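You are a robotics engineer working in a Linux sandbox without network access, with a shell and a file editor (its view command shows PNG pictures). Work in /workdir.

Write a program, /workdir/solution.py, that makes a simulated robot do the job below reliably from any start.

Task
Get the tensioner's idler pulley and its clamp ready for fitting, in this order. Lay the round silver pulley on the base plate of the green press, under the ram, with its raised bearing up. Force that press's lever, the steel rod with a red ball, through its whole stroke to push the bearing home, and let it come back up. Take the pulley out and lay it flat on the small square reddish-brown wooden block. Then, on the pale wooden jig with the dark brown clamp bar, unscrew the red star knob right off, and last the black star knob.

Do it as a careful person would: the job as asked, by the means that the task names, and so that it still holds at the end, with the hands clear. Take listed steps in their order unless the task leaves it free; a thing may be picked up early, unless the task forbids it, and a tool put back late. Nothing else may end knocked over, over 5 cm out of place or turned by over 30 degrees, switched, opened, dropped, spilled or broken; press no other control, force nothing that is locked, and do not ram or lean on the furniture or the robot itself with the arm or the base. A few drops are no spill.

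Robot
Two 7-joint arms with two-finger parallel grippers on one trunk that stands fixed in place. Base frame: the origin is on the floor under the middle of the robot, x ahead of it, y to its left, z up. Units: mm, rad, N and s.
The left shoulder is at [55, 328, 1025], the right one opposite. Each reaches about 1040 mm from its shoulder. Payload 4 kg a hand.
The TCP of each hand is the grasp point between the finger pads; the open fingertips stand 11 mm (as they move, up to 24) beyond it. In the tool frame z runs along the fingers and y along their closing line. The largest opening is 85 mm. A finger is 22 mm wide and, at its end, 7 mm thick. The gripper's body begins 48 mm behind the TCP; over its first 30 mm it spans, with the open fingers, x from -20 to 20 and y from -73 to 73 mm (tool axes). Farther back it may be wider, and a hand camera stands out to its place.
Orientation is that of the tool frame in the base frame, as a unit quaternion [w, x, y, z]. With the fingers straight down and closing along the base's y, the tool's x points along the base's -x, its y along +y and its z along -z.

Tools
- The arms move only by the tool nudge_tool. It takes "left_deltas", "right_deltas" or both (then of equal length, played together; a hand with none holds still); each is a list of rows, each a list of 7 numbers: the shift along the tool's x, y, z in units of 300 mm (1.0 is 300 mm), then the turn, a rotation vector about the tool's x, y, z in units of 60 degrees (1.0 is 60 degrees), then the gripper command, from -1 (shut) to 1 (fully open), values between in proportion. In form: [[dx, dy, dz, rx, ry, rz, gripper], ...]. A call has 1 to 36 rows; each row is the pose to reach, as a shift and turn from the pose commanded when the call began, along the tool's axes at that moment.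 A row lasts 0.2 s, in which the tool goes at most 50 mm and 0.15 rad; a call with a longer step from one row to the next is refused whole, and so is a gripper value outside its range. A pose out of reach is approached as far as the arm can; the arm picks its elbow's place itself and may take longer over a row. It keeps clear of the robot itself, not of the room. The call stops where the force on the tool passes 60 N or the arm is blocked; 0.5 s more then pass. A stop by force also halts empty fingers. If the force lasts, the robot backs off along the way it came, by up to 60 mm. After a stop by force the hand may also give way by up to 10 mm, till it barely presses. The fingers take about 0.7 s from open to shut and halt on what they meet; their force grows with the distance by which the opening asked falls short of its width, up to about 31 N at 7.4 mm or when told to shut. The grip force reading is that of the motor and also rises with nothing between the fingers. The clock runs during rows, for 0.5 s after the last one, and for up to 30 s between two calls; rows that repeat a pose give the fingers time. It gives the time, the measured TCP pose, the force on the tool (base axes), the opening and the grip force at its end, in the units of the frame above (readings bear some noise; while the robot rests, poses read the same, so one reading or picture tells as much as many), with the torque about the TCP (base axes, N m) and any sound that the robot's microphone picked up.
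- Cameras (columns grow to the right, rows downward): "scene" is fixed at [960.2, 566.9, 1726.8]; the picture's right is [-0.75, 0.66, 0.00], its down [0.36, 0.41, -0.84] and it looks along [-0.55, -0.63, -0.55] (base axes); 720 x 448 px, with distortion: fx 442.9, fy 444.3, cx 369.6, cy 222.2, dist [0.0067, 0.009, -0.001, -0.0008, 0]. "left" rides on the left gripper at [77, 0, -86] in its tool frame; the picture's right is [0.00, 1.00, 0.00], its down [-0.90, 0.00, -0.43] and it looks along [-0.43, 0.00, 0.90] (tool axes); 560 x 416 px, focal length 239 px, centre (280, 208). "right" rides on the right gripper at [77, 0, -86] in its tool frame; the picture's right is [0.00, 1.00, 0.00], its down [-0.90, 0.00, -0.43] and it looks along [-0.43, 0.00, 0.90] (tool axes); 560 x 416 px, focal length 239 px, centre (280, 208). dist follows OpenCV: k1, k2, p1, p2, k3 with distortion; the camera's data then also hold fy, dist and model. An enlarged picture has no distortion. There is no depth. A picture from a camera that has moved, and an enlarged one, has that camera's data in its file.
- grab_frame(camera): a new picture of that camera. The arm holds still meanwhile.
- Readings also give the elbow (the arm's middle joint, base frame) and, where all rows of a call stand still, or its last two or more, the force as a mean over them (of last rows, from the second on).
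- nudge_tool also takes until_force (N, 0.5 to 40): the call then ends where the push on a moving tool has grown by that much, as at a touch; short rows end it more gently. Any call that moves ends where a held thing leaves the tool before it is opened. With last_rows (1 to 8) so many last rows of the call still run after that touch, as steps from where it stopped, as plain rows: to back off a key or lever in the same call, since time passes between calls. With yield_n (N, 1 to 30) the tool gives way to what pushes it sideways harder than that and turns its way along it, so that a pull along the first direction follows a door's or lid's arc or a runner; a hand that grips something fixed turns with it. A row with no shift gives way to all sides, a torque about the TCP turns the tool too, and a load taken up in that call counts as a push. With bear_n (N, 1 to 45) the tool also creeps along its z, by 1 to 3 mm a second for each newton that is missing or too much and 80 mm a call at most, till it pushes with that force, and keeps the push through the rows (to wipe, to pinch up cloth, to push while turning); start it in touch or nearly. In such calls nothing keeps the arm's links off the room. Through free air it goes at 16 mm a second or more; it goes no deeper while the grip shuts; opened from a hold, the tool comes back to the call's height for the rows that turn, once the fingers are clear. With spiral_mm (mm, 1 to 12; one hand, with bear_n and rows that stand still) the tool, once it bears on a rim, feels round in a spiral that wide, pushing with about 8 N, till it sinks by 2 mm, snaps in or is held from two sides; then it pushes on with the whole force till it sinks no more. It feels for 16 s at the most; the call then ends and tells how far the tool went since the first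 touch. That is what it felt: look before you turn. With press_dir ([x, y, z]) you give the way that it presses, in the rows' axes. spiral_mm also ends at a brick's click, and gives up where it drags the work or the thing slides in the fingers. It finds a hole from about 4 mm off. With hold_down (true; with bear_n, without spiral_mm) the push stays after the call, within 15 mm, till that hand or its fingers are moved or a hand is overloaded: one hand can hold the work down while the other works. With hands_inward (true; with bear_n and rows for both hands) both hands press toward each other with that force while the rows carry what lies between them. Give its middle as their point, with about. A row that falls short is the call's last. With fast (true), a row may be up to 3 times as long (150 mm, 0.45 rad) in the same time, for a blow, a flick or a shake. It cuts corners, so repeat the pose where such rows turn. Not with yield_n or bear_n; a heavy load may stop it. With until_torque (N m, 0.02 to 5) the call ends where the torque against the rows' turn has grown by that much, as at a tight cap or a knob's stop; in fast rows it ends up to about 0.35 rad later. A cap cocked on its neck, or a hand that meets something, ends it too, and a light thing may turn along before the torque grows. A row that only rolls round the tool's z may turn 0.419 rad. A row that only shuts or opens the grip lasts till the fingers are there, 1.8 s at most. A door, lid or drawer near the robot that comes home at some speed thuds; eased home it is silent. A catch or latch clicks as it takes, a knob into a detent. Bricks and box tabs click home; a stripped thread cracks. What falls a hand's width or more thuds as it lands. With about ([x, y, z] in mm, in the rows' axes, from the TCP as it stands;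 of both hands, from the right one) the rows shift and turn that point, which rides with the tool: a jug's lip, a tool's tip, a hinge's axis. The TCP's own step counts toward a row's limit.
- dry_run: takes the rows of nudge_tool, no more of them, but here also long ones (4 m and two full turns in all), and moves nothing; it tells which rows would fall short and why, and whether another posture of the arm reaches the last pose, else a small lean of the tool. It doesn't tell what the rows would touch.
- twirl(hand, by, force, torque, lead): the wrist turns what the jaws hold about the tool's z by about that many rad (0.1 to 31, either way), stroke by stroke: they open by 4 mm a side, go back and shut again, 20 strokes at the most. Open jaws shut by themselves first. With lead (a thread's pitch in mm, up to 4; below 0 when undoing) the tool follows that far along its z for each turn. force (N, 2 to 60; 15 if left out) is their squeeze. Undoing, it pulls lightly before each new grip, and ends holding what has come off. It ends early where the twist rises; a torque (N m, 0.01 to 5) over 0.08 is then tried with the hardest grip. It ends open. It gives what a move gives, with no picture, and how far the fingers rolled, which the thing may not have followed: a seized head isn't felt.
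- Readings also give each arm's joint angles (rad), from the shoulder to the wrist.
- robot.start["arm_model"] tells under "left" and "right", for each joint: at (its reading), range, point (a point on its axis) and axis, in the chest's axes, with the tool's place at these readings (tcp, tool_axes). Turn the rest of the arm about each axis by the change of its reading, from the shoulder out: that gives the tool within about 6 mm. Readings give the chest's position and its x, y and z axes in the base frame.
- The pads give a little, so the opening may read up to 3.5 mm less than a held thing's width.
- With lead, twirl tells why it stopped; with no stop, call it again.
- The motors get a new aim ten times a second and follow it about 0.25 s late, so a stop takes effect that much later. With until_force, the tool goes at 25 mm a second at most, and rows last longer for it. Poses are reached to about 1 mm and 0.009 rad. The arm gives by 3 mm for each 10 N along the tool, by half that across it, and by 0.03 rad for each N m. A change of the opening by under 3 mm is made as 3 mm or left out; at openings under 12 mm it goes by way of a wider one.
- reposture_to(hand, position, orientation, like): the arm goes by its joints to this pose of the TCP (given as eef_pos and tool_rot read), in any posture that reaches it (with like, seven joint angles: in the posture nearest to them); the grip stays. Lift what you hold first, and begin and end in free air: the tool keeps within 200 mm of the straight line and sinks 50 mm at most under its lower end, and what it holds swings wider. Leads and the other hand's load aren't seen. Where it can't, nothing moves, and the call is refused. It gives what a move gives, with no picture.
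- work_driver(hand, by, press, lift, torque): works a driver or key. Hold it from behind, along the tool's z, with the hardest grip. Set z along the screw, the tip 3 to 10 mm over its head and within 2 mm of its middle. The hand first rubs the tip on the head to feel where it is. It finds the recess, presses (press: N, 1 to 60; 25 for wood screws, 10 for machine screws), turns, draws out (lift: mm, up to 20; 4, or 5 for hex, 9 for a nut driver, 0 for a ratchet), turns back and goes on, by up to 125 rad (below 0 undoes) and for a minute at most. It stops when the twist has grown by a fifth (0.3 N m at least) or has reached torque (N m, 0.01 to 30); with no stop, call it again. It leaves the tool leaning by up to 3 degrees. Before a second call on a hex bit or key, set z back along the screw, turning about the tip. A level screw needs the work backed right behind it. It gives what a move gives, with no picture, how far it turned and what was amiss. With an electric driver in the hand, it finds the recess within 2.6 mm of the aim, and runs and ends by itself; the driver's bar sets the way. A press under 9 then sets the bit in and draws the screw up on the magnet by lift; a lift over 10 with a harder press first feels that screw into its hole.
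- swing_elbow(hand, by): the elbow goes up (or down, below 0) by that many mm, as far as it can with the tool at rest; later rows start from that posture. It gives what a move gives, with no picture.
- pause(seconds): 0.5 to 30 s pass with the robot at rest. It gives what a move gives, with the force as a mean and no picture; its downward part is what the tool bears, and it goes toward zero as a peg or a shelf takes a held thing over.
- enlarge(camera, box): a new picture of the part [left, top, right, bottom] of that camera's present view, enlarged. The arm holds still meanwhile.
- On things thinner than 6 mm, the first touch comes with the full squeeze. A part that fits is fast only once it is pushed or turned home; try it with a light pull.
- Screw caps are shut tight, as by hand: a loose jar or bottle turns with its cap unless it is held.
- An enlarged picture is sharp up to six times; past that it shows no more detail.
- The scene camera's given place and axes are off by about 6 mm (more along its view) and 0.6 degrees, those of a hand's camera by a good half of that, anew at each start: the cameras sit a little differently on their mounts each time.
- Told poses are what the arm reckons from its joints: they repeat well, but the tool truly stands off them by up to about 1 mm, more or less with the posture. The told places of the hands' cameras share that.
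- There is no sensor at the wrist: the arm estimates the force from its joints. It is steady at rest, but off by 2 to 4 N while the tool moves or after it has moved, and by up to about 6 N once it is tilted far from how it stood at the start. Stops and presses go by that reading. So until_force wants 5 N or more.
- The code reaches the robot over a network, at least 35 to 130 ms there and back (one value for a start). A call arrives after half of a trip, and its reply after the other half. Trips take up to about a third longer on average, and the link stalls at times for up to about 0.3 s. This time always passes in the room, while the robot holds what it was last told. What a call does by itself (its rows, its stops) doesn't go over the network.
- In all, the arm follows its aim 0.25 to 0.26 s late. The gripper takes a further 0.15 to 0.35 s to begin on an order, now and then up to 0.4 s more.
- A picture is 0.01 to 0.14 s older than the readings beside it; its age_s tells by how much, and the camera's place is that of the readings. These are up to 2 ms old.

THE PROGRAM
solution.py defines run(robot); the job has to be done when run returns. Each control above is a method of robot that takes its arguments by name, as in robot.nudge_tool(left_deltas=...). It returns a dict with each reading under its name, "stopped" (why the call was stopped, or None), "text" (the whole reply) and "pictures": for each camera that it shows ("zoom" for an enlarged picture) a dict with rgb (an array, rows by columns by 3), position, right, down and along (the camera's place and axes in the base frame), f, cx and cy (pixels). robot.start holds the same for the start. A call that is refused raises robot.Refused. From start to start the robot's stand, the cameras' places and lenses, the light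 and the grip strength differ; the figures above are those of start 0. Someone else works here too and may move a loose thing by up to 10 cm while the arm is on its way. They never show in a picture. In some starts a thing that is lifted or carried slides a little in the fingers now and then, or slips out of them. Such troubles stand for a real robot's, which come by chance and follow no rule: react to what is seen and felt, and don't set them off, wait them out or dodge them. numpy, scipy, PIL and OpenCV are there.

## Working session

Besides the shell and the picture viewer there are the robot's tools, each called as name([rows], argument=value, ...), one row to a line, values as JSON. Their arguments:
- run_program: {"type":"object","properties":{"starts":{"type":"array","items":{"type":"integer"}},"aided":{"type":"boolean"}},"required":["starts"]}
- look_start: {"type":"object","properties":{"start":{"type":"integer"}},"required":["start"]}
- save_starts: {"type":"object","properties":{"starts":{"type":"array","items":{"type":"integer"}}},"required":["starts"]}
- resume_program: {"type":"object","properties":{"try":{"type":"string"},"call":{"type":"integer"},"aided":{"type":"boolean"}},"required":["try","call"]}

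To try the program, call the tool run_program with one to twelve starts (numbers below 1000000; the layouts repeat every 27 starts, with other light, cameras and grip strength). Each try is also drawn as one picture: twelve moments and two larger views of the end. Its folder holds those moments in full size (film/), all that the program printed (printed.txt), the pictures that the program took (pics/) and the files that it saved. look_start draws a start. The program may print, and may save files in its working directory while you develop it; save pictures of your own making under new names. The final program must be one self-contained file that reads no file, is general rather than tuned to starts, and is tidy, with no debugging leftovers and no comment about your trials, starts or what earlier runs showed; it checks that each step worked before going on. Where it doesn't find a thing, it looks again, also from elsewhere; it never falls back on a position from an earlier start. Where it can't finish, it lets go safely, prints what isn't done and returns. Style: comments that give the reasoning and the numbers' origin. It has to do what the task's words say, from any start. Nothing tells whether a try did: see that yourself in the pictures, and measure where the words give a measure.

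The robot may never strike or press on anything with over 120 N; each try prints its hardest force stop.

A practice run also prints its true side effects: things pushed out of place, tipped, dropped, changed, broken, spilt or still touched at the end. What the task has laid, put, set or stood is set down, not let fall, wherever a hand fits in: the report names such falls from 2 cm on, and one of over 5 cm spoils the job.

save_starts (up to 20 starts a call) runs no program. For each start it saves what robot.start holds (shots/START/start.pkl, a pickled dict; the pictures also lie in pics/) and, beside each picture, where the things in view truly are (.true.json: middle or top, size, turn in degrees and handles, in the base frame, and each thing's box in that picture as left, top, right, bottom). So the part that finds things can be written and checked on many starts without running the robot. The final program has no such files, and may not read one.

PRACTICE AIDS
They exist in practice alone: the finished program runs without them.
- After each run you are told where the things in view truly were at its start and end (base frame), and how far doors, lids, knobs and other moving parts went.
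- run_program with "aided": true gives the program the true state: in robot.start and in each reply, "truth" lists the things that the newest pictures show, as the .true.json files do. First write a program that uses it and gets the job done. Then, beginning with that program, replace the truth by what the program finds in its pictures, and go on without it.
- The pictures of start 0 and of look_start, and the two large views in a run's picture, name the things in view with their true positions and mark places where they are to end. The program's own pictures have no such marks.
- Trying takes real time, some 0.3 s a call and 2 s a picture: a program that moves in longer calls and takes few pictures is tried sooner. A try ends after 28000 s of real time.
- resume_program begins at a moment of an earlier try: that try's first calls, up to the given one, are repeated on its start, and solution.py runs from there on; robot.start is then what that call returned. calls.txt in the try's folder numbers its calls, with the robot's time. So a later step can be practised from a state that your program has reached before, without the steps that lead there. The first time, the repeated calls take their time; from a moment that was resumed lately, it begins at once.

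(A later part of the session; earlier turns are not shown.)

```bash
cd /workdir && cat src/b_view.py
```

```text
# ---------------------------------------------------------------- pictures

# Every picture is scaled so that the bench's wood has this colour; that takes out light and colour cast.
WOOD = np.array([200.0, 172.0, 136.0], np.float32)


def chroma(rgb):
    """Red less green and green less blue, in per cent of the pixel's sum, and its brightness."""
    r, g, b = np.moveaxis(rgb, -1, 0)
    total = r + g + b + 15
    return 100 * (r - g) / total, 100 * (g - b) / total, total / 3


def ramp(value, no, yes):
    return np.clip((value - no) / (yes - no), 0, 1)


def colour_maps(rgb):
    """For each material, how much each pixel looks like it, from 0 to 1.

    Each ramp lies halfway between the material and its neighbours. As (red, yellow, light) these are:
    wood (6, 7, 170), green paint (-7, 12, 70), blue paint (-9, -8, 55), steel (1, 1, 190), red plastic
    (40, 4, 100), black plastic (4, 3, 45), the bar (16, 9, 70) and the block (15, 12, 140).
    Glare pales a colour but keeps its hue, so `warm` is the hue's lead over that of wood.
    Shade deepens a colour as it darkens it, which `glow` cancels: it is 25 on the bar and 34 on the block.
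    """
    red, yellow, light = chroma(rgb)
    warm, glow = red - 0.8 * yellow, red + 0.13 * light
    scarlet = ramp(red - 2.2 * yellow, 1, 8) * ramp(red, 6, 12)
    return {
        "wood": ramp(np.abs(warm), 5, 3) * ramp(yellow, 1.5, 3.5) * ramp(light, 60, 90),
        "green": ramp(warm, -3, -8) * ramp(yellow, 0, 4),
        "blue": ramp(red + yellow, 0, -7),
        "steel": ramp(red + yellow + 0.025 * light, 14.5, 11.5) * ramp(red, -4, -2) * ramp(light, 60, 100),
        "red": scarlet,
        "black": ramp(light, 120, 80) * ramp(np.abs(warm - 1), 7, 3),
        "brown": ramp(warm + 0.03 * light, 6.5, 9) * ramp(yellow, 2, 5) * ramp(light, 135, 110) * (1 - scarlet),
        "cherry": ramp(red + 0.2 * yellow + 0.04 * light, 14.7, 17.7) * ramp(glow, 25, 29) * (1 - scarlet),
    }


def corners(part):
    """Points whose convex hull is the part. A box's upright corners and its edges are rounded alike."""
    (x0, x1), (y0, y1), r = part.x, part.y, part.corner
    count = part.facets if r else 4
    angles = 2 * np.pi * (np.arange(count) + 0.5) / count
    c, s = np.cos(angles), np.sin(angles)
    middle = np.column_stack([np.where(c > 0, x1 - r, x0 + r), np.where(s > 0, y1 - r, y0 + r)])
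    rounded = r if r < min(x1 - x0, y1 - y0) / 4 else 0
    rings = []
    for a in np.radians([0, 45, 90] if rounded else [0]):
        inset, drop = rounded * (1 - np.cos(a)), rounded * (1 - np.sin(a))
        for z in (part.z[0] + drop, part.z[1] - drop):
            rings.append(np.column_stack([middle + (r - inset) * np.column_stack([c, s]), np.full(len(c), z)]))
    return np.concatenate(rings)


def ring(radius, height, count):
    return np.array([radius * heading(360 * k / count) + height * UP for k in range(count)])


def pixels(image, uv):
    """The image's values at any array of pixel places; zero outside the picture."""
    flat = uv.astype(np.float32).reshape(-1, uv.shape[-2], 2)
    values = [cv2.remap(image, flat[k:k + 30000], None, cv2.INTER_LINEAR) for k in range(0, len(flat), 30000)]
    return np.concatenate(values).reshape(uv.shape[:-1] + image.shape[2:])


def climb(score, start, step, halvings):
    """Pattern search for the highest score; score takes a row of values for each candidate."""
    best, step = np.array(start, float), np.array(step, float)
    moves = np.array(list(product((0, -1, 1), repeat=len(best))))
    for _ in range(halvings + 1):
        for _ in range(12):
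            scores = score(best + moves * step)
            best = best + moves[np.argmax(scores)] * step
            if np.argmax(scores) == 0:
                break
        step = step / 2
    return best, float(np.max(scores))


class View:
    """A picture with its camera, its colour maps, and a mask of the pixels that no hand hides."""

    def __init__(self, picture):
        self.eye = np.array(picture["position"], float)
        self.axes = np.column_stack([picture["right"], picture["down"], picture["along"]])
        self.focal = np.array([picture["f"], picture.get("fy") or picture["f"]], float)
        self.centre = np.array([picture["cx"], picture["cy"]], float) - 0.5
        rgb = cv2.GaussianBlur(picture["rgb"].astype(np.float32), (0, 0), 0.7)
        red, yellow, light = chroma(rgb)
        wood = (red > 1.5) & (red < 11) & (yellow > 3) & (yellow < 15) & (light > 90) & (rgb[..., 0] < 250)
        if wood.mean() > 0.03:
            wood &= light >= np.median(light[wood])
            rgb = rgb * (WOOD / np.median(rgb[wood], axis=0))
        self.rgb = rgb.astype(np.float32)
        self.maps = colour_maps(self.rgb)
        red, yellow, light = chroma(self.rgb)
        self.tones = np.dstack([np.sqrt(light) / 1.5, red / 4, yellow / 4]).astype(np.float32)
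        self.free = np.ones(rgb.shape[:2], np.float32)

    def project(self, points):
        local = (points - self.eye) @ self.axes
        return self.centre + self.focal * local[..., :2] / np.maximum(local[..., 2:], 5.0)

    def depth(self, points):
        return (points - self.eye) @ self.axes[:, 2]

    def hit(self, pixel, height):
        """Where the ray through a pixel meets a level plane."""
        ray = self.axes @ np.r_[(pixel - self.centre) / self.focal, 1.0]
        return self.eye + ray * (height - self.eye[2]) / min(ray[2], -1e-3)

    def mean(self, image, points):
        """The image's mean over the points in the last axis but one, leaving out the hidden ones."""
        uv = self.project(points)
        free = pixels(self.free, uv)
        return (pixels(image, uv) * free).sum(axis=-1) / np.maximum(free.sum(axis=-1), 0.5 * free.shape[-1])

    def fill(self, image, points, value, origin=(0, 0), zoom=1):
        """Paint the outline of a convex body."""
        uv = np.clip((self.project(points) - origin + 0.5) * zoom - 0.5, -20000, 20000)
        cv2.fillConvexPoly(image, cv2.convexHull(np.round(uv * 16).astype(np.int32)), value, shift=4)

    def hide_own_hand(self, place, axes, opening):
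        """The pads, their links and the palm, each as a convex body drawn about 2 mm too large."""
        tip, pad = fingertip(opening), opening / 2
        bodies = [[(12, y, z) for y in (pad - 1, pad + 9) for z in (tip - 1, tip - 40)],
                  [(10, pad + 16, tip - 16), (20, pad + 3, tip - 45), (18, pad + 30, tip - 50), (20, 12 + pad / 4, -62),
                   (12, 72, -85)],
                  [(19, 0, -51.5), (19, 15, -51.5), (19, 28, -58), (28, 36, -72), (28, 0, -72)]]
        for body, side in product(bodies, (-1, 1)):
            points = np.concatenate([np.multiply(body, [x, side, 1]) for x in (-1, 1)])
            self.fill(self.free, place + points @ axes.T, 0)

    def hide_spheres(self, place, axes, spheres, margin):
        """One convex body round these spheres of a tool's frame, unless it reaches behind the camera."""
        cube = np.array(list(product((-0.8, 0.8), repeat=3)))
        points = place + (spheres[:, None, :3] + (spheres[:, None, 3:] + margin) * cube).reshape(-1, 3) @ axes.T
        if self.depth(points).min() > 10:
            self.fill(self.free, points, 0)


# ---------------------------------------------------------------- the hand cameras' mounts

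# The outline that the open hand shows its own camera: straight pieces in the tool frame, with the
# background on their right. They run round a pad's tip and along the palm's ridge.
HAND_OUTLINE = [((11, 49.0, 2), (11, 49.0, 7.5), 4), ((11, 48.3, 8.5), (11, 44, 8.5), 6),
                ((8, 41.5, 9), (-7, 41.5, 9), 10), ((-11, 43.0, 4), (-11, 43.0, -22), 14),
                ((18.5, 13.3, -54), (18.5, 13.3, -52.7), 4), ((18.5, 12.5, -52), (18.5, 8, -52), 10)]


def mount_error(view, place, axes):
    """How the camera sits off its told place (shift, turn; tool axes), and the share of the outline that agrees.

    The mounts are off by up to 8 mm, while the open fingers clear the pulley by only 2.5 mm a side.
    """
    pieces = [(np.linspace(*piece) * [1, side, 1], side) for piece in HAND_OUTLINE for side in (-1, 1)]
    points = place + np.concatenate([p for p, _ in pieces]) @ axes.T
    along = np.concatenate([[side * (p[1] - p[0])] * len(p) for p, side in pieces]) @ axes.T
    tangents = view.project(points + along / 100) - view.project(points)
    normals = tangents[:, ::-1] * [-1, 1] / np.linalg.norm(tangents, axis=1, keepdims=True)
    light = np.sqrt(view.rgb[..., 0])

    def seen(error):
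        return view.project(view.eye + (points - view.eye - axes @ error[:3]) @ turn(axes @ error[3:]))

    def rise(uv, step):
        return np.maximum(pixels(light, uv + step) - pixels(light, uv - step), 0)

    # First the shift alone, to the millimetre; then all six values by least squares on the nearest edges.
    shifts = np.array(list(product(range(-12, 13), range(-8, 9), range(-12, 13))))
    scores = np.minimum(rise(view.project(points - (shifts @ axes.T)[:, None]), 3 * normals), 4).sum(axis=1)
    error = np.r_[shifts[np.argmax(scores)], 0.0, 0.0, 0.0]
    usual = np.repeat([3.0, 0.005], 3)
    for reach in (4, 3, 2, 2):
        uv, offsets = seen(error), np.linspace(-reach, reach, 8 * reach + 1)
        edges = rise(uv[:, None] + offsets[:, None] * normals[:, None], normals[:, None])
        peaks = np.maximum(edges - 0.6 * edges.max(axis=1, keepdims=True), 0)
        misses, found = peaks @ offsets / (peaks.sum(axis=1) + 1e-9), edges.max(axis=1) > 1.2
        slopes = np.column_stack([((seen(error + d) - uv) * normals).sum(axis=1) * 100 for d in np.diag(usual) / 100])
        weighted = slopes.T * 3 * found / (1 + (3 * misses / reach) ** 2)
        error = error + usual * np.linalg.solve(weighted @ slopes + np.eye(6), weighted @ misses - error / usual)
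    return error, float(np.mean(found & (np.abs(misses) < 0.8)))


# ---------------------------------------------------------------- finding things

class Outline:
    """A thing's coloured parts against the colours in the patch of a picture round where it is expected."""

    def __init__(self, view, near, reach):
        self.view = view
        self.parts = sorted((part for part in near.parts if part.colour), key=lambda part: part.z)
        self.hulls = [corners(part) for part in self.parts]
        points = near.origin + np.concatenate(self.hulls) @ near.axes.T
        uv, margin = view.project(points), 8 + reach * view.focal[0] / max(view.depth(points).mean(), 50)
        size = np.array(view.free.shape[::-1])
        self.low = np.clip(uv.min(axis=0) - margin, 0, size - 8).astype(int)
        high = np.clip(uv.max(axis=0) + margin, self.low + 8, size).astype(int)
        self.zoom = int(np.clip(360 // (high - self.low).max(), 1, 4))

        def crop(image):
            return cv2.resize(image[self.low[1]:high[1], self.low[0]:high[0]], None, fx=self.zoom, fy=self.zoom)

        self.free, self.maps = crop(view.free), [crop(view.maps[part.colour]) for part in self.parts]
        self.gains = [(2 * likeness - 1) * self.free for likeness in self.maps]

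    def paint(self, thing):
        """Each part's pixels get its number; the cameras look down, so higher parts cover lower ones."""
        labels = np.zeros(self.free.shape, np.uint8)
        for k, hull in enumerate(self.hulls, 1):
            self.view.fill(labels, thing.origin + hull @ thing.axes.T, k, self.low, self.zoom)
        return labels

    def score(self, thing):
        labels = self.paint(thing)
        return sum(gain[labels == k].sum() for k, gain in enumerate(self.gains, 1))

    def quality(self, thing):
        """The share of right pixels in the worst colour, less the share of the main colour just outside the thing.

        It is 0 if under 40 per cent of the lowest part is in view.
        """
        labels, lowest = self.paint(thing), thing.origin + self.hulls[0] @ thing.axes.T
        whole = cv2.contourArea(cv2.convexHull(self.view.project(lowest).astype(np.float32))) * self.zoom ** 2
        if self.view.depth(lowest).min() < 20 or self.free[labels > 0].sum() < 0.4 * whole:
            return 0.0
        tally = {}
        for k, (part, likeness) in enumerate(zip(self.parts, self.maps), 1):
            seen = self.free[labels == k]
            tally[part.colour] = tally.get(part.colour, 0) + np.array([likeness[labels == k] @ seen, seen.sum()])
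        outside = cv2.distanceTransform((labels == 0).astype(np.uint8), cv2.DIST_L2, 3) / self.zoom
        band = self.free * ((outside > 3) & (outside < 7))
        spill = (self.maps[0] * band).sum() / max(band.sum(), 1)
        return float(min(right / count if count > 20 else 0.6 for right, count in tally.values()) - spill)


def fit_outline(view, guess, step):
    """Slide and turn a thing till its parts cover their colours best, to a quarter millimetre: (thing, quality)."""
    outline = Outline(view, guess, 4 * step)

    def placed(x, y, yaw):
        return Thing(guess.parts, [x, y, guess.origin[2]], yaw)

    # A turn's step moves the thing's far corners as far as a shift's step does.
    steps = [step, step, np.degrees(step / np.abs(np.concatenate(outline.hulls)[:, :2]).max())]
    best, _ = climb(lambda rows: [outline.score(placed(*row)) for row in rows],
                    [*guess.origin[:2], guess.yaw], steps, int(np.log2(step)) + 2)
    return placed(*best), outline.quality(placed(*best))


def find_outline(view, parts, centre, radius, yaws, level=BENCH):
    """The best fit of a thing to any patch of its main colour within a radius of a centre: (thing, quality)."""
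    main = min((part for part in parts if part.colour), key=lambda part: part.z)
    body = np.concatenate([corners(part) for part in parts if part.colour == main.colour])
    middle = (body.min(axis=0) + body.max(axis=0)) / 2
    mask = (view.maps[main.colour] * view.free > 0.5).astype(np.uint8)
    _, _, stats, centroids = cv2.connectedComponentsWithStats(cv2.morphologyEx(mask, cv2.MORPH_OPEN, np.ones((3, 3))))
    fits = [(None, 0.0)]
    for area, centroid in zip(stats[1:, cv2.CC_STAT_AREA], centroids[1:]):
        place = view.hit(centroid, level + middle[2])
        expected = cv2.contourArea(cv2.convexHull(view.project(place + body - middle).astype(np.float32)))
        if apart(place, centre) < radius and 0.15 < area / max(expected, 1) < 3:
            guesses = [Thing(parts, place - turn(np.radians(yaw) * UP) @ middle, yaw) for yaw in yaws]
            guesses.sort(key=Outline(view, guesses[0], np.ptp(body[:, :2])).score, reverse=True)
            fits += [fit_outline(view, guess, 8.0) for guess in guesses[:3]]
    return max(fits, key=lambda fit: fit[1])


# The pulley's upper flange shows a lip 44 mm in radius; its bearing has a dark seal 10 mm in radius.
LIP = ring(44.2, PULLEY_THICK - 1.2, 48)
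FACE = np.concatenate([ring(radius, PULLEY_THICK, 10) for radius in (23, 30, 37)])


def pulley_marks(view, poses, width):
    """For rows of (x, y, z, tilt x, tilt y): how plain, 0 to 1, the lip, the face, a flush and a raised seal are.

    The steel mirrors the room, so the lip is any change of tone across it, taken over twice the width in pixels.
    """
    axes = Rotation.from_rotvec(np.column_stack([poses[:, 3:], np.zeros(len(poses))])).as_matrix()

    def at(points):
        return poses[:, None, :3] + points @ axes.transpose(0, 2, 1)

    def seal(height):
        dark, bright = (view.mean(view.tones[..., 0], at(ring(radius, height, 16))) for radius in (10.3, 17))
        return np.clip((bright - dark) / 3, 0, 1)

    uv = view.project(at(LIP))
    tangents = np.roll(uv, 1, axis=1) - np.roll(uv, -1, axis=1)
    across = width * tangents[..., ::-1] * [-1, 1] / (np.linalg.norm(tangents, axis=-1, keepdims=True) + 1e-9)
    step = np.linalg.norm(pixels(view.tones, uv + across) - pixels(view.tones, uv - across), axis=-1)
    free = pixels(view.free, uv + across) * pixels(view.free, uv - across)
    lip = (free * step / (step + 0.7)).sum(axis=1) / np.maximum(free.sum(axis=1), 0.4 * len(LIP))
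    return lip, view.mean(view.maps["steel"], at(FACE)), seal(PULLEY_THICK), seal(PULLEY_THICK + BEARING_RISE)


def fit_pulley(view, poses, ways):
    """Refine the likeliest few of many poses, along the given ways in which they may change: (pose, quality)."""
    def score(rows, width):
        lip, face, flush, raised = pulley_marks(view, rows, width)
        return 2 * lip + np.minimum(face, 0.8) + np.maximum(flush, raised) / 2

    poses = poses[view.mean(view.maps["steel"], poses[:, None, :3] + FACE[:10]) > 0.3]
    if not len(poses):
        return None, 0.0
    scale = view.focal[0] / np.median(view.depth(poses[:, :3]))
    scores, fits = score(poses, max(1.5, 3.5 * scale)), []
    for _ in range(6):
        pose = poses[np.argmax(scores)]
        scores[np.linalg.norm((poses - pose) * [1, 1, 1, 60, 60], axis=1) < 14] = 0
        for width, step in ((max(1.5, 2 * scale), 2.0), (1.2, 1.0)):
            change, _ = climb(lambda rows: score(pose + rows @ ways, width), np.zeros(len(ways)), step, 2)
            pose = pose + change @ ways
        lip, face, flush, raised = np.ravel(pulley_marks(view, pose[None], 1.2))
        likely = face > 0.65 and max(flush, raised) > 0.2 and np.linalg.norm(pose[3:]) < 1.1
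        fits.append((pose, lip if likely else 0.0))
    return max(fits, key=lambda fit: fit[1])


def find_pulley(view, centre, radius, supports):
    """The pulley flat on the bench, the block or the plate, or else as a slip may have left it; or None.

    A lip that fits scores about 0.7, and 0.5 on sunlit wood; one that only touches the true lip here and there, 0.4.
    """
    span = np.arange(-radius, radius + 1, 5.0)
    places = np.array([(centre[0] + x, centre[1] + y) for x in span for y in span if np.hypot(x, y) <= radius])

    def grid(stands, reach):
        # From afar a higher pulley looks like a farther one, so it counts only where something would bear it.
        poses = np.concatenate([np.column_stack([places, np.tile(stand, (len(places), 1))]) for stand in stands])
        room = np.min([support.distance(poses[:, :3]) for support in supports], axis=0)
        return poses[(room > -12) & ((room < reach) | (poses[:, 2] < BENCH + 15))]

    levels = [(BENCH + top, 0, 0) for top in (0, BLOCK_TOP, PLATE_TOP)]
    pose, quality = fit_pulley(view, grid(levels, 12), np.eye(5)[:2])
    if quality < 0.6:
        # It may stand on its bearing, lean on that or on an edge, or bridge the plate and the block.
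        slopes = [(15, 10), (21, 14), (28, 19), (41, 26), (54, 32), (15, 33), (21, PLATE_TOP + 14)]
        stands = [(BENCH + height, *(np.radians(tilt) * heading(azimuth)[:2]))
                  for tilt, height in slopes for azimuth in range(0, 360, 20)]
        stands += [(level + BEARING_RISE, 0, 0) for level, _, _ in levels]
        fallen, better = fit_pulley(view, grid(stands, PULLEY_RADIUS), np.diag([1, 1, 1, 1 / 30, 1 / 30]))
        if better > max(quality + 0.1, 0.6):
            pose, quality = fallen, better
    return Thing(PULLEY, pose[:3], tilt=pose[3:]) if quality > 0.5 else None


def bearing_home(view, pulley):
    """Seen aslant, a seal that stands 10 mm proud shows about 7 mm beyond the pulley's middle."""
    _, _, flush, raised = np.ravel(pulley_marks(view, np.r_[pulley.origin, pulley.tilt][None], 1.2))
    return flush > raised + 0.15


def lever_up(view, press):
    """Whether the red ball fills the place where it rests; 3 degrees of pull take it off there."""
    ball, _ = lever_pose(press, 0)
    return view.mean(view.maps["red"], ball + ring(0.55 * BALL_RADIUS, 0, 24) @ view.axes.T) > 0.6
```

```bash
cd /workdir && sed -n 1,330p src/c_job.py
```

```text
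# ---------------------------------------------------------------- the job

LIFT = 18.0  # the pulley is carried this high over what it crosses, since it may slide 12 mm down in the fingers


def pulley_grasp(pulley, azimuth, dip):
    """The pose that takes a pulley by its rim, the pads' lowest corners 2 mm over its underside."""
    d = np.radians(dip)
    height = 2 + fingertip(2 * PULLEY_RADIUS) * np.sin(d) + 11 * np.cos(d)
    return pulley.at(0, 0, height), pulley.axes @ slant(azimuth, dip)


def rim_exit(place, axes):
    """From a grasp, back till the fingers are past the rim's widest part, then up to where all of it is seen."""
    ahead = heading(facing(axes))
    up = np.cross(axes[:, 1], ahead)
    return [(place - 25 * ahead + 6 * up, axes), (place - 70 * ahead + 40 * up, axes)]


def carried(thing, place, axes):
    """A round thing as spheres in the frame of the tool that holds it."""
    spheres = []
    for part, azimuth in product(thing.parts, range(0, 360, 30)):
        radius = min(part.corner, (part.z[1] - part.z[0]) / 2)
        centre = thing.at(*(heading(azimuth) * (part.corner - radius) + UP * np.mean(part.z)))
        spheres.append([*((centre - place) @ axes), radius])
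    return np.array(spheres)


def around(value, reach, step):
    """The value, then values ever farther to both sides of it."""
    return [value + k * step for k in sorted(range(-reach // step, reach // step + 1), key=abs)]


class Job:
    def __init__(self, robot):
        self.robot, self.reading = robot, robot.start
        self.left, self.right = Arm(self, "left", 1), Arm(self, "right", -1)
        self.things = {}
        self.knobs_on = list(KNOB_AT)
        for arm in (self.left, self.right):
            self.view(arm, robot.start["pictures"][arm.name])

    def other(self, arm):
        return self.right if arm is self.left else self.left

    def obstacles(self, arm, without=None):
        return [thing for name, thing in self.things.items() if name != without] + [self.other(arm)]

    @property
    def press(self):
        return self.things["press"]

    @property
    def inward(self):
        """The azimuth that leads in under the ram from the press's open side."""
        return self.press.yaw - 90

    def park(self, arm):
        """High on the arm's own side, out of the other's way and in a fresh posture, with the camera on the press."""
        pose = np.array([480.0, 430.0 * arm.side, BENCH + 260]), slant(-60 * arm.side, 35)
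        if arm.place[2] < BENCH + 220 or arm.side * arm.place[1] < 330:
            with suppress(OutOfReach):
                arm.go(*pose)
        if arm.place[2] < BENCH + 180:
            raise Trouble(f"the {arm.name} hand cannot rise from the work")
        arm.reposture(*pose)

    def let_go(self):
        """Set down what a hand holds, open a little, draw back along the fingers and park."""
        for arm in (self.left, self.right):
            with suppress(Trouble, self.robot.Refused):
                if arm.load is not None:
                    arm.put_down()
            with suppress(Trouble, self.robot.Refused):
                if arm.gap > 10:
                    arm.grip(min(arm.gap + 20, OPEN))
                arm.feel(arm.place - 60 * arm.axes[:, 2], 15)
        for arm in (self.left, self.right):
            with suppress(Trouble, self.robot.Refused):
                self.park(arm)
                arm.grip(OPEN)
        if "pulley" in self.things:
            self.find(self.look(self.left), "pulley")

    # ---- looking

    def view(self, arm, picture):
        """A hand camera's picture, corrected for its mount, with both hands and the load masked."""
        view, place, axes = View(picture), arm.place, arm.axes
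        if arm.mount_quality < 0.85 and arm.gap > OPEN - 0.5:
            error, quality = mount_error(view, place, axes)
            if quality > max(arm.mount_quality, 0.55):
                arm.mount, arm.mount_quality = error, quality
        view.eye, view.axes = view.eye + axes @ arm.mount[:3], turn(axes @ arm.mount[3:]) @ view.axes
        view.hide_own_hand(place, axes, arm.gap)
        if arm.load is not None:
            view.hide_spheres(place, axes, arm.load, 6)
        other = self.other(arm)
        spheres = other.spheres()
        for low, high in ((-30, 30), (-100, -15), (-200, -80)):
            view.hide_spheres(other.place, other.axes, spheres[(spheres[:, 2] > low) & (spheres[:, 2] < high)], 2)
        return view

    def look(self, arm):
        return self.view(arm, self.robot.grab_frame(camera=arm.name)["pictures"][arm.name])

    def find(self, view, name, wide=False):
        """A thing in a view, or None. It is sought within 150 mm of where it was seen last, or else more widely."""
        last = self.things.get(name)
        if last is not None and not wide:
            centre, radius = last.origin, 150
        elif name == "press":
            centre, radius = (650, 0), 500  # all that both hands reach
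        else:
            centre, radius = self.press.at(-150, 70, 0), 350  # the work lies between the press and the robot
        if name == "pulley":
            supports = [self.things[support] for support in ("press", "block", "jig", "vise") if support in self.things]
            thing = find_pulley(view, centre, radius, supports)
        else:
            # The press and the vise are bolted down about square to the robot; the block repeats every 90 degrees.
            parts, yaws = {"press": (PRESS, range(-60, 61, 30)), "vise": (VISE, range(-60, 61, 30)),
                           "block": (BLOCK, range(0, 90, 30)),
                           "jig": (jig_parts(self.knobs_on), range(0, 360, 20))}[name]
            thing, quality = find_outline(view, parts, centre, radius, yaws)
            if quality < (0.55 if name in ("press", "block") else 0.4):
                return None
        if thing is not None:
            self.things[name] = thing
        return thing

    def seek(self, arm, name):
        """Find a thing from where the hand is, else from a little farther back, else from high on several sides."""
        thing = self.find(self.look(arm), name)
        if thing is not None:
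            return thing
        target = self.things[name].origin if name in self.things else np.array([560.0, 0.0, BENCH])
        vantages = [(arm.place - 50 * heading(facing(arm.axes)) + 60 * UP, arm.axes)]
        vantages += [(target - 220 * heading(-arm.side * azimuth) + 240 * UP, slant(-arm.side * azimuth, 45))
                     for azimuth in (90, 60, 115, 35)]
        for k, pose in enumerate(vantages):
            if clearance(self.obstacles(arm), *pose, arm.spheres())[0] > 15 and arm.joints.posture(*pose) is not None:
                with suppress(OutOfReach):
                    arm.go(*pose)
                thing = self.find(self.look(arm), name, wide=k > 0)
                if thing is not None:
                    return thing
        raise Trouble(f"the {name} is not to be seen")

    def survey(self):
        """Find the press, then everything round it, then the press from close by, since all else hangs on it."""
        arm = self.left
        self.park(arm)
        scene = View(self.robot.grab_frame(camera="scene")["pictures"]["scene"])
        if not (self.find(self.look(arm), "press") or self.find(scene, "press")):
            self.seek(arm, "press")
        self.things["lever"] = Thing(LEVER, self.press.origin, self.press.yaw)
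        arm.go(self.press.at(-210, 340, 200), slant(self.inward, 35))
        view = self.look(arm)
        self.find(view, "press")
        for name in ("vise", "block", "jig", "pulley"):
            if not (self.find(view, name) or self.find(scene, name)) and name != "vise":
                self.seek(arm, name)
        for offset in (-25, 25, -70):
            arm.go(self.press.at(offset, 130, 100), slant(self.inward + 10, 20))
            press, quality = fit_outline(self.look(arm), self.press, 2.0)
            if quality > 0.7:
                self.things.update(press=press, lever=Thing(LEVER, press.origin, press.yaw))
                return
        raise Trouble("the press's outline is not plain from close by")

    # ---- the pulley

    def rim_pose(self, pulley, dip, needed):
        """A pose for the left hand round a pulley, with room to come and go and the joints at ease; or None."""
        arm, spheres, best = self.left, hand_spheres(OPEN), None
        things = self.obstacles(arm, without="pulley")
        for azimuth in around(self.inward + 10, 90, 10):
            place, axes = pulley_grasp(pulley, azimuth, dip)
            places, turns = trace([(place, axes), *rim_exit(place, axes)], 10.0)
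            # The fingertips skim what the pulley lies on, so their room to the sides is taken 10 mm higher.
            room = min(clearance(things, places, turns, spheres[spheres[:, 2] < -15]).min(),
                       clearance(things, places + 10 * UP, turns, spheres).min(),
                       clearance(things, places, turns, spheres).min() + 6)
            postures = [arm.joints.posture(p, axes) for p in places[[0, -1]]] if room > needed else [None]
            if all(angles is not None for angles in postures):
                score = min(room, 8) + 20 * min(0.5, *map(arm.joints.spare, postures))
                if best is None or score > best[0] + 1:
                    best = score, place, axes
                if score > 16:
                    break
        return best and best[1:]

    def plan_hop(self, goals):
        """A grasp, and the first goal and release that it allows. Failing the goals, an open spot on the bench.

        The hand fits under the press's head only if it dips 20 degrees, while a hemmed-in pulley needs more.
        It wants 4 mm of room, but a pulley wedged in a corner is taken with none.
        """
        pulley, things = self.things["pulley"], self.obstacles(self.left, without="pulley")
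        spots = [self.press.at(x, y, 0) for x, y in ((-140, 0), (0, 150), (-30, 230))]
        spots = [spot for spot in spots if min(thing.distance(spot + 10 * UP) for thing in things) > PULLEY_RADIUS + 20]
        for needed in (4, -1):
            grasps = {dip: self.rim_pose(pulley, dip, needed) for dip in (20, 30, 40, 55, 70, 85)}
            for goal, (dip, grasp) in product([*goals, *spots], grasps.items()):
                release = grasp and self.rim_pose(Thing(PULLEY, goal), dip, 4)
                if release:
                    return grasp, goal, release
        raise Trouble("the hand has no room round the pulley")

    def take_pulley(self, goals):
        """Grip the pulley where a look from close by has just shown it; the goal and release that this grip allows."""
        arm = self.left
        for _ in range(6):
            expected = self.things["pulley"]
            (place, axes), goal, release = self.plan_hop(goals)
            hover = rim_exit(place, axes)[1]
            arm.go(*hover)
            pulley = self.seek(arm, "pulley")
            if pulley.off(expected) > 8 or arm.miss(*hover) > 60:
                continue
            place = place + pulley.origin - expected.origin
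            arm.follow([hover, rim_exit(place, axes)[0]])
            if not arm.feel(place):
                arm.grip(SHUT)
                if 68 < arm.gap < 83:  # the rim, less what the pads give
                    arm.load = carried(self.things.pop("pulley"), arm.place, arm.axes)
                    return goal, release
                arm.grip(OPEN)
            arm.follow(rim_exit(arm.place, axes))
            self.seek(arm, "pulley")
        raise Trouble("the pulley could not be gripped")

    def hop(self, goals):
        """Move the pulley once and look where it lies afterwards; False if it was not set down but slipped."""
        arm, laid = self.left, False
        goal, (place, axes) = self.take_pulley(goals)
        try:
            arm.follow([(arm.place + LIFT * UP, arm.axes)])
            arm.go(place + LIFT * UP, axes)
            laid = arm.lower(place)
            if not laid:
                arm.put_down()
            arm.grip(OPEN)
        except Dropped:
            arm.grip(OPEN)
            arm.feel(arm.place + 10 * UP)
        finally:
            self.things["pulley"] = Thing(PULLEY, np.r_[arm.place[:2], goal[2]])
        arm.follow(rim_exit(arm.place, arm.axes))
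        self.seek(arm, "pulley")
        return laid

    def turn_over(self):
        """Roll an upside-down pulley over and rest it on its edge, from where it settles with the bearing up.

        It is taken from the plate at a dip of 20 degrees. Rolled over, the hand must dip 42 to keep its camera off
        the bench, which leaves the pulley 62 degrees steep; it would stay on its rim only beyond 74.
        """
        arm = self.left
        self.take_pulley([self.press.at(0, 0, PLATE_TOP)])
        wrist = arm.wrist
        try:
            with suppress(Dropped):
                arm.follow([(arm.place + 8 * UP, arm.axes)])
                arm.go(self.press.at(0, 170, 85), slant(self.inward + 10, 42))
                arm.roll(-np.pi)
                arm.put_down()
        finally:
            self.things["pulley"] = Thing(PULLEY, np.r_[arm.place[:2], BENCH])
        arm.grip(OPEN)
        arm.feel(arm.place - 100 * arm.axes[:, 2])
        arm.roll_to(wrist)
        self.seek(arm, "pulley")

    def lies_at(self, goal, tolerance):
        return self.things["pulley"].off(Thing(PULLEY, goal)) < tolerance

    def press_bearing(self):
        """The ram is 24 mm wide and the bearing 28, so 4 mm off centre the ram still bears on it squarely."""
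        arm, anvil = self.left, self.press.at(0, 0, PLATE_TOP)
        for _ in range(10):
            if self.things["pulley"].origin[2] > anvil[2] + BEARING_RISE / 2:  # it stands on its bearing
                self.turn_over()
            elif self.hop([anvil, self.press.at(0, 44, PLATE_TOP)]) and self.lies_at(anvil, 4):
                break
        else:
            raise Trouble("the pulley does not come to lie under the ram")
        self.park(arm)
        self.work_lever()
        arm.go(*rim_exit(*pulley_grasp(self.things["pulley"], self.inward + 10, 20))[1])
        view = self.look(arm)
        pulley = self.find(view, "pulley")
        if pulley is None or not bearing_home(view, pulley):
            raise Trouble("the bearing is not seen to be home")

    def lay_on_block(self):
        arm = self.left
        for _ in range(6):
            # The block is looked at only while the pulley covers none of it.
            block = self.things["block"]
            if apart(self.things["pulley"].origin, block.origin) > 80:
                arm.go(block.origin - 90 * heading(self.inward) + 90 * UP, slant(self.inward, 30))
                block = self.seek(arm, "block")
            top = block.at(0, 0, BLOCK_TOP)
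            if self.hop([top]) and self.lies_at(top, 8):
                self.park(arm)
                return
        raise Trouble("the pulley does not come to lie on the block")

    # ---- the lever

    def swing(self, start, end, step, pressing=True):
        """Lead the ball along its arc. A pressing hand lags, so its rows count from where it was sent."""
        angles = np.linspace(start, end, int(np.ceil(abs(end - start) / step)) + 1)[1:]
        poses = [lever_pose(self.press, angle) for angle in (*angles, end)]
        return self.right.play(poses, lever_pose(self.press, start) if pressing else None)

    def pull_lever(self):
        """Pull the held lever to its stop and lead it back; the angle that it reached.

        The ram meets the bearing at about 77 degrees and the stop is at 109. The arm gives under the load, so the
        stop shows as a hand that no longer follows. It then lags 5 to 7 degrees, which is a push of about 40 N.
        """
        arm, sent = self.right, 75.0
        stopped = self.swing(0, sent, 3)
        reached = lever_angle(self.press, arm.place)
        while not stopped and sent < 122:
```

```bash
cd /workdir && sed -n 331,800p src/c_job.py
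```

```text
            step = 7 if sent < 105 else 2
            stopped = self.swing(sent, sent + step, 1.5)
            sent += step
            before, reached = reached, lever_angle(self.press, arm.place)
            if reached - before < 0.3 * step and sent - reached > 5:
                break
        self.swing(reached if stopped else sent, 1, 3, pressing=not stopped)
        return reached

    def work_lever(self):
        arm, (ball, axes) = self.right, lever_pose(self.press, 0)
        before = ball - 80 * axes[:, 2], axes
        self.park(arm)
        arm.go(*before)
        if not lever_up(self.look(arm), self.press):
            raise Trouble("the lever's ball is not where it rests")
        arm.follow([(ball, axes)])
        arm.grip(SHUT)
        if abs(arm.gap - 2 * BALL_RADIUS) > 5:
            raise Trouble("the lever's ball is not in the hand")
        # From where the left hand is parked, the pulley's face reads 0.7 as steel and the bare plate 0.
        view = self.look(self.left)
        if view.mean(view.maps["steel"], self.things["pulley"].origin + FACE) < 0.3:
            raise Trouble("the pulley is no longer under the ram")
        reached = self.pull_lever()
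        arm.grip(OPEN)
        arm.follow([before])
        returned = lever_up(self.look(arm), self.press)
        self.park(arm)
        if reached < 104 or not returned:
            raise Trouble(f"the lever went {reached:.0f} degrees and is {'up' if returned else 'not up'} again")

    # ---- the knobs

    def hold_pose(self, arm, jig, end):
        """Shut fingertips on a corner of the jig's base at one end, clear of the hand that turns at the other."""
        spheres, best = hand_spheres(SHUT), None
        turner = Thing([disc(65, (60, 110)), disc(100, (110, 450))], jig.at(-45 * end, 0, 0))
        things = [*self.obstacles(arm), turner]
        for corner, azimuth, dip in product((-1, 1), around(jig.yaw + 90 + 90 * end, 70, 10), (35, 45)):
            axes = slant(azimuth, dip)
            place = jig.at(70 * end, 27 * corner, JIG_TOP) - axes @ [-11, 0, fingertip(SHUT)]
            room = min(clearance(things, [place + UP * h for h in (25, 50)], [axes] * 2, spheres).min(),
                       clearance(things, place, axes, spheres[spheres[:, 2] < -20])[0], 20)
            angles = arm.joints.posture(place, axes) if room > 8 and (best is None or room + 28 > best[0]) else None
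            if angles is not None:
                score = room + 40 * min(arm.joints.spare(angles), 0.7)
                if best is None or score > best[0]:
                    best = score, place, axes
        if best is None:
            raise Trouble("there is no room to hold the jig")
        return best[1:]

    def hold_jig(self, arm, end):
        """The jig lies loose and would turn with a tight knob, so one hand presses it down with 20 N."""
        for _ in range(4):
            expected = self.things["jig"]
            place, axes = self.hold_pose(arm, expected, end)
            arm.order = SHUT
            arm.go(place + 50 * UP, axes)
            jig = self.seek(arm, "jig")
            if jig.off(expected) > 12:
                continue
            place = place + jig.at(70 * end, 0, 0) - expected.at(70 * end, 0, 0)
            arm.go(place + 50 * UP, axes)
            arm.follow([(place + 12 * UP, axes)])
            if arm.lower(place) and abs(arm.place[2] - place[2]) < 6:
                arm.play([(arm.place, arm.axes)] * 6, bear_n=20, hold_down=True, press_dir=(-UP @ axes).tolist())
                return
            arm.follow([(place + 50 * UP, axes)])
        raise Trouble("the jig could not be held")

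    def straddle_knob(self, arm, colour, axes):
        """Look down on the jig, then lower the open fingers round a knob; the place of its top."""
        arm.grip(OPEN)
        knob = self.things["jig"].at(KNOB_AT[colour], 0, KNOB_TOP)
        for _ in range(3):
            arm.go(knob + 45 * UP, axes)
            expected, knob = knob, self.seek(arm, "jig").at(KNOB_AT[colour], 0, KNOB_TOP)
            if apart(knob, expected) < 10:
                break
        arm.go(knob + 45 * UP, axes)
        arm.grip(KNOB_OPENING)
        arm.follow([(knob + 26 * UP, axes)])
        if arm.feel(knob + UP):
            raise Trouble(f"the fingers came down on the {colour} knob")
        return knob

    def twirl_off(self, arm, knob, wrist):
        """Undo a knob till it lifts off. The thread is M8, 1.25 mm a turn, and lets go after about six turns.

        Gripping the knob's flats walks the hand aside and the wrist round, so both are set back every 5 rad.
        """
        for _ in range(16):
            stopped = arm.call("twirl", hand=arm.name, by=-5.0, force=40, lead=-1.25)
            if arm.gap < 1.4 * KNOB_RADIUS:
                raise Dropped("the knob is no longer between the fingers")
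            if "come off" in (stopped or ""):
                arm.order = SHUT
                arm.load = carried(Thing(knob_parts(None), arm.place - KNOB_TALL * UP), arm.place, arm.axes)
                if not arm.feel(arm.place + 14 * UP, 12):
                    return
            arm.grip(KNOB_OPENING)
            arm.roll_to(wrist)
            arm.play([(knob + 2 * UP, slant(facing(arm.axes), 90))] * 2)
        raise Trouble("the knob does not come off")

    def stand_knob(self, arm, colour):
        """Stand the held knob on the bench beside the jig; by choice toward the press, away from the bench's edge."""
        jig, axes, hand = self.things["jig"], slant(facing(arm.axes), 90), hand_spheres(KNOB_OPENING)
        spots = [jig.at(KNOB_AT[colour] * along, 90 * side, 0) for along in (1, 0, -1) for side in (-1, 1)]
        spots.sort(key=lambda spot: spot[0] < jig.origin[0])
        spot = max(spots, key=lambda spot: min(clearance(self.obstacles(arm), spot + 33 * UP, axes, hand)[0], 10))
        arm.go(spot + (KNOB_TALL + 15) * UP, axes)
        arm.put_down()
        self.things[colour] = Thing(knob_parts(colour), spot)

    def note_knobs(self, knobs_on):
        jig, self.knobs_on = self.things["jig"], knobs_on
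        self.things["jig"] = Thing(jig_parts(knobs_on), jig.origin, jig.yaw)

    def unscrew(self, colour):
        """The hand on the knob's side turns it from above; the other holds the jig's far end."""
        if colour not in self.knobs_on:
            return
        jig, others = self.things["jig"], [other for other in self.knobs_on if other != colour]
        knob = jig.at(KNOB_AT[colour], 0, KNOB_TOP)
        turner = self.left if knob[1] > jig.origin[1] else self.right
        # The wrist is at mid-range when the hand faces away from the shoulder; a stroke spans about 100 degrees.
        holder, azimuth = self.other(turner), azimuth_of(knob - turner.joints.points[1]) - 50
        turner.reposture(np.array([450.0, knob[1] + 260 * turner.side, BENCH + 240]), slant(azimuth, 75))
        self.hold_jig(holder, -np.sign(KNOB_AT[colour]))
        knob = self.straddle_knob(turner, colour, slant(azimuth, 90))
        wrist = turner.wrist
        with suppress(Dropped):
            self.twirl_off(turner, knob, wrist)
            self.note_knobs(others)
            turner.roll_to(wrist)
            self.stand_knob(turner, colour)
        turner.grip(KNOB_OPENING)
        turner.follow([(np.r_[turner.place[:2], knob[2] + 60], turner.axes)])
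        turner.roll_to(wrist)
        holder.follow([(holder.place + 40 * UP, holder.axes)])
        self.park(holder)
        # A knob that slipped may sit on its stud again, or lie where the next hand wants to go.
        turner.go(knob + 60 * UP, slant(azimuth, 90))
        view = self.look(turner)
        if view.mean(view.maps[colour], knob + ring(10, 4, 16)) > 0.6:
            self.note_knobs([colour, *others])
            raise Trouble(f"the {colour} knob is still on its stud")
        self.note_knobs(others)
        seen, quality = find_outline(view, knob_parts(colour), knob, 150, [0])
        if quality > 0.4:
            self.things[colour] = seen
        self.park(turner)


def run(robot):
    job = Job(robot)
    steps = [("finding the things", job.survey),
             ("pressing the bearing home", job.press_bearing),
             ("laying the pulley on the block", job.lay_on_block),
             ("unscrewing the red knob", lambda: job.unscrew("red")),
             ("unscrewing the black knob", lambda: job.unscrew("black"))]
    for k, (name, step) in enumerate(steps):
        for _ in range(3):
            try:
                step()
                break
            except (Trouble, robot.Refused) as trouble:
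                print(f"{name}: {trouble}")
                job.let_go()
        else:
            print("Not done:", ", ".join(name for name, _ in steps[k:]))
            return
    print("Done.")
```

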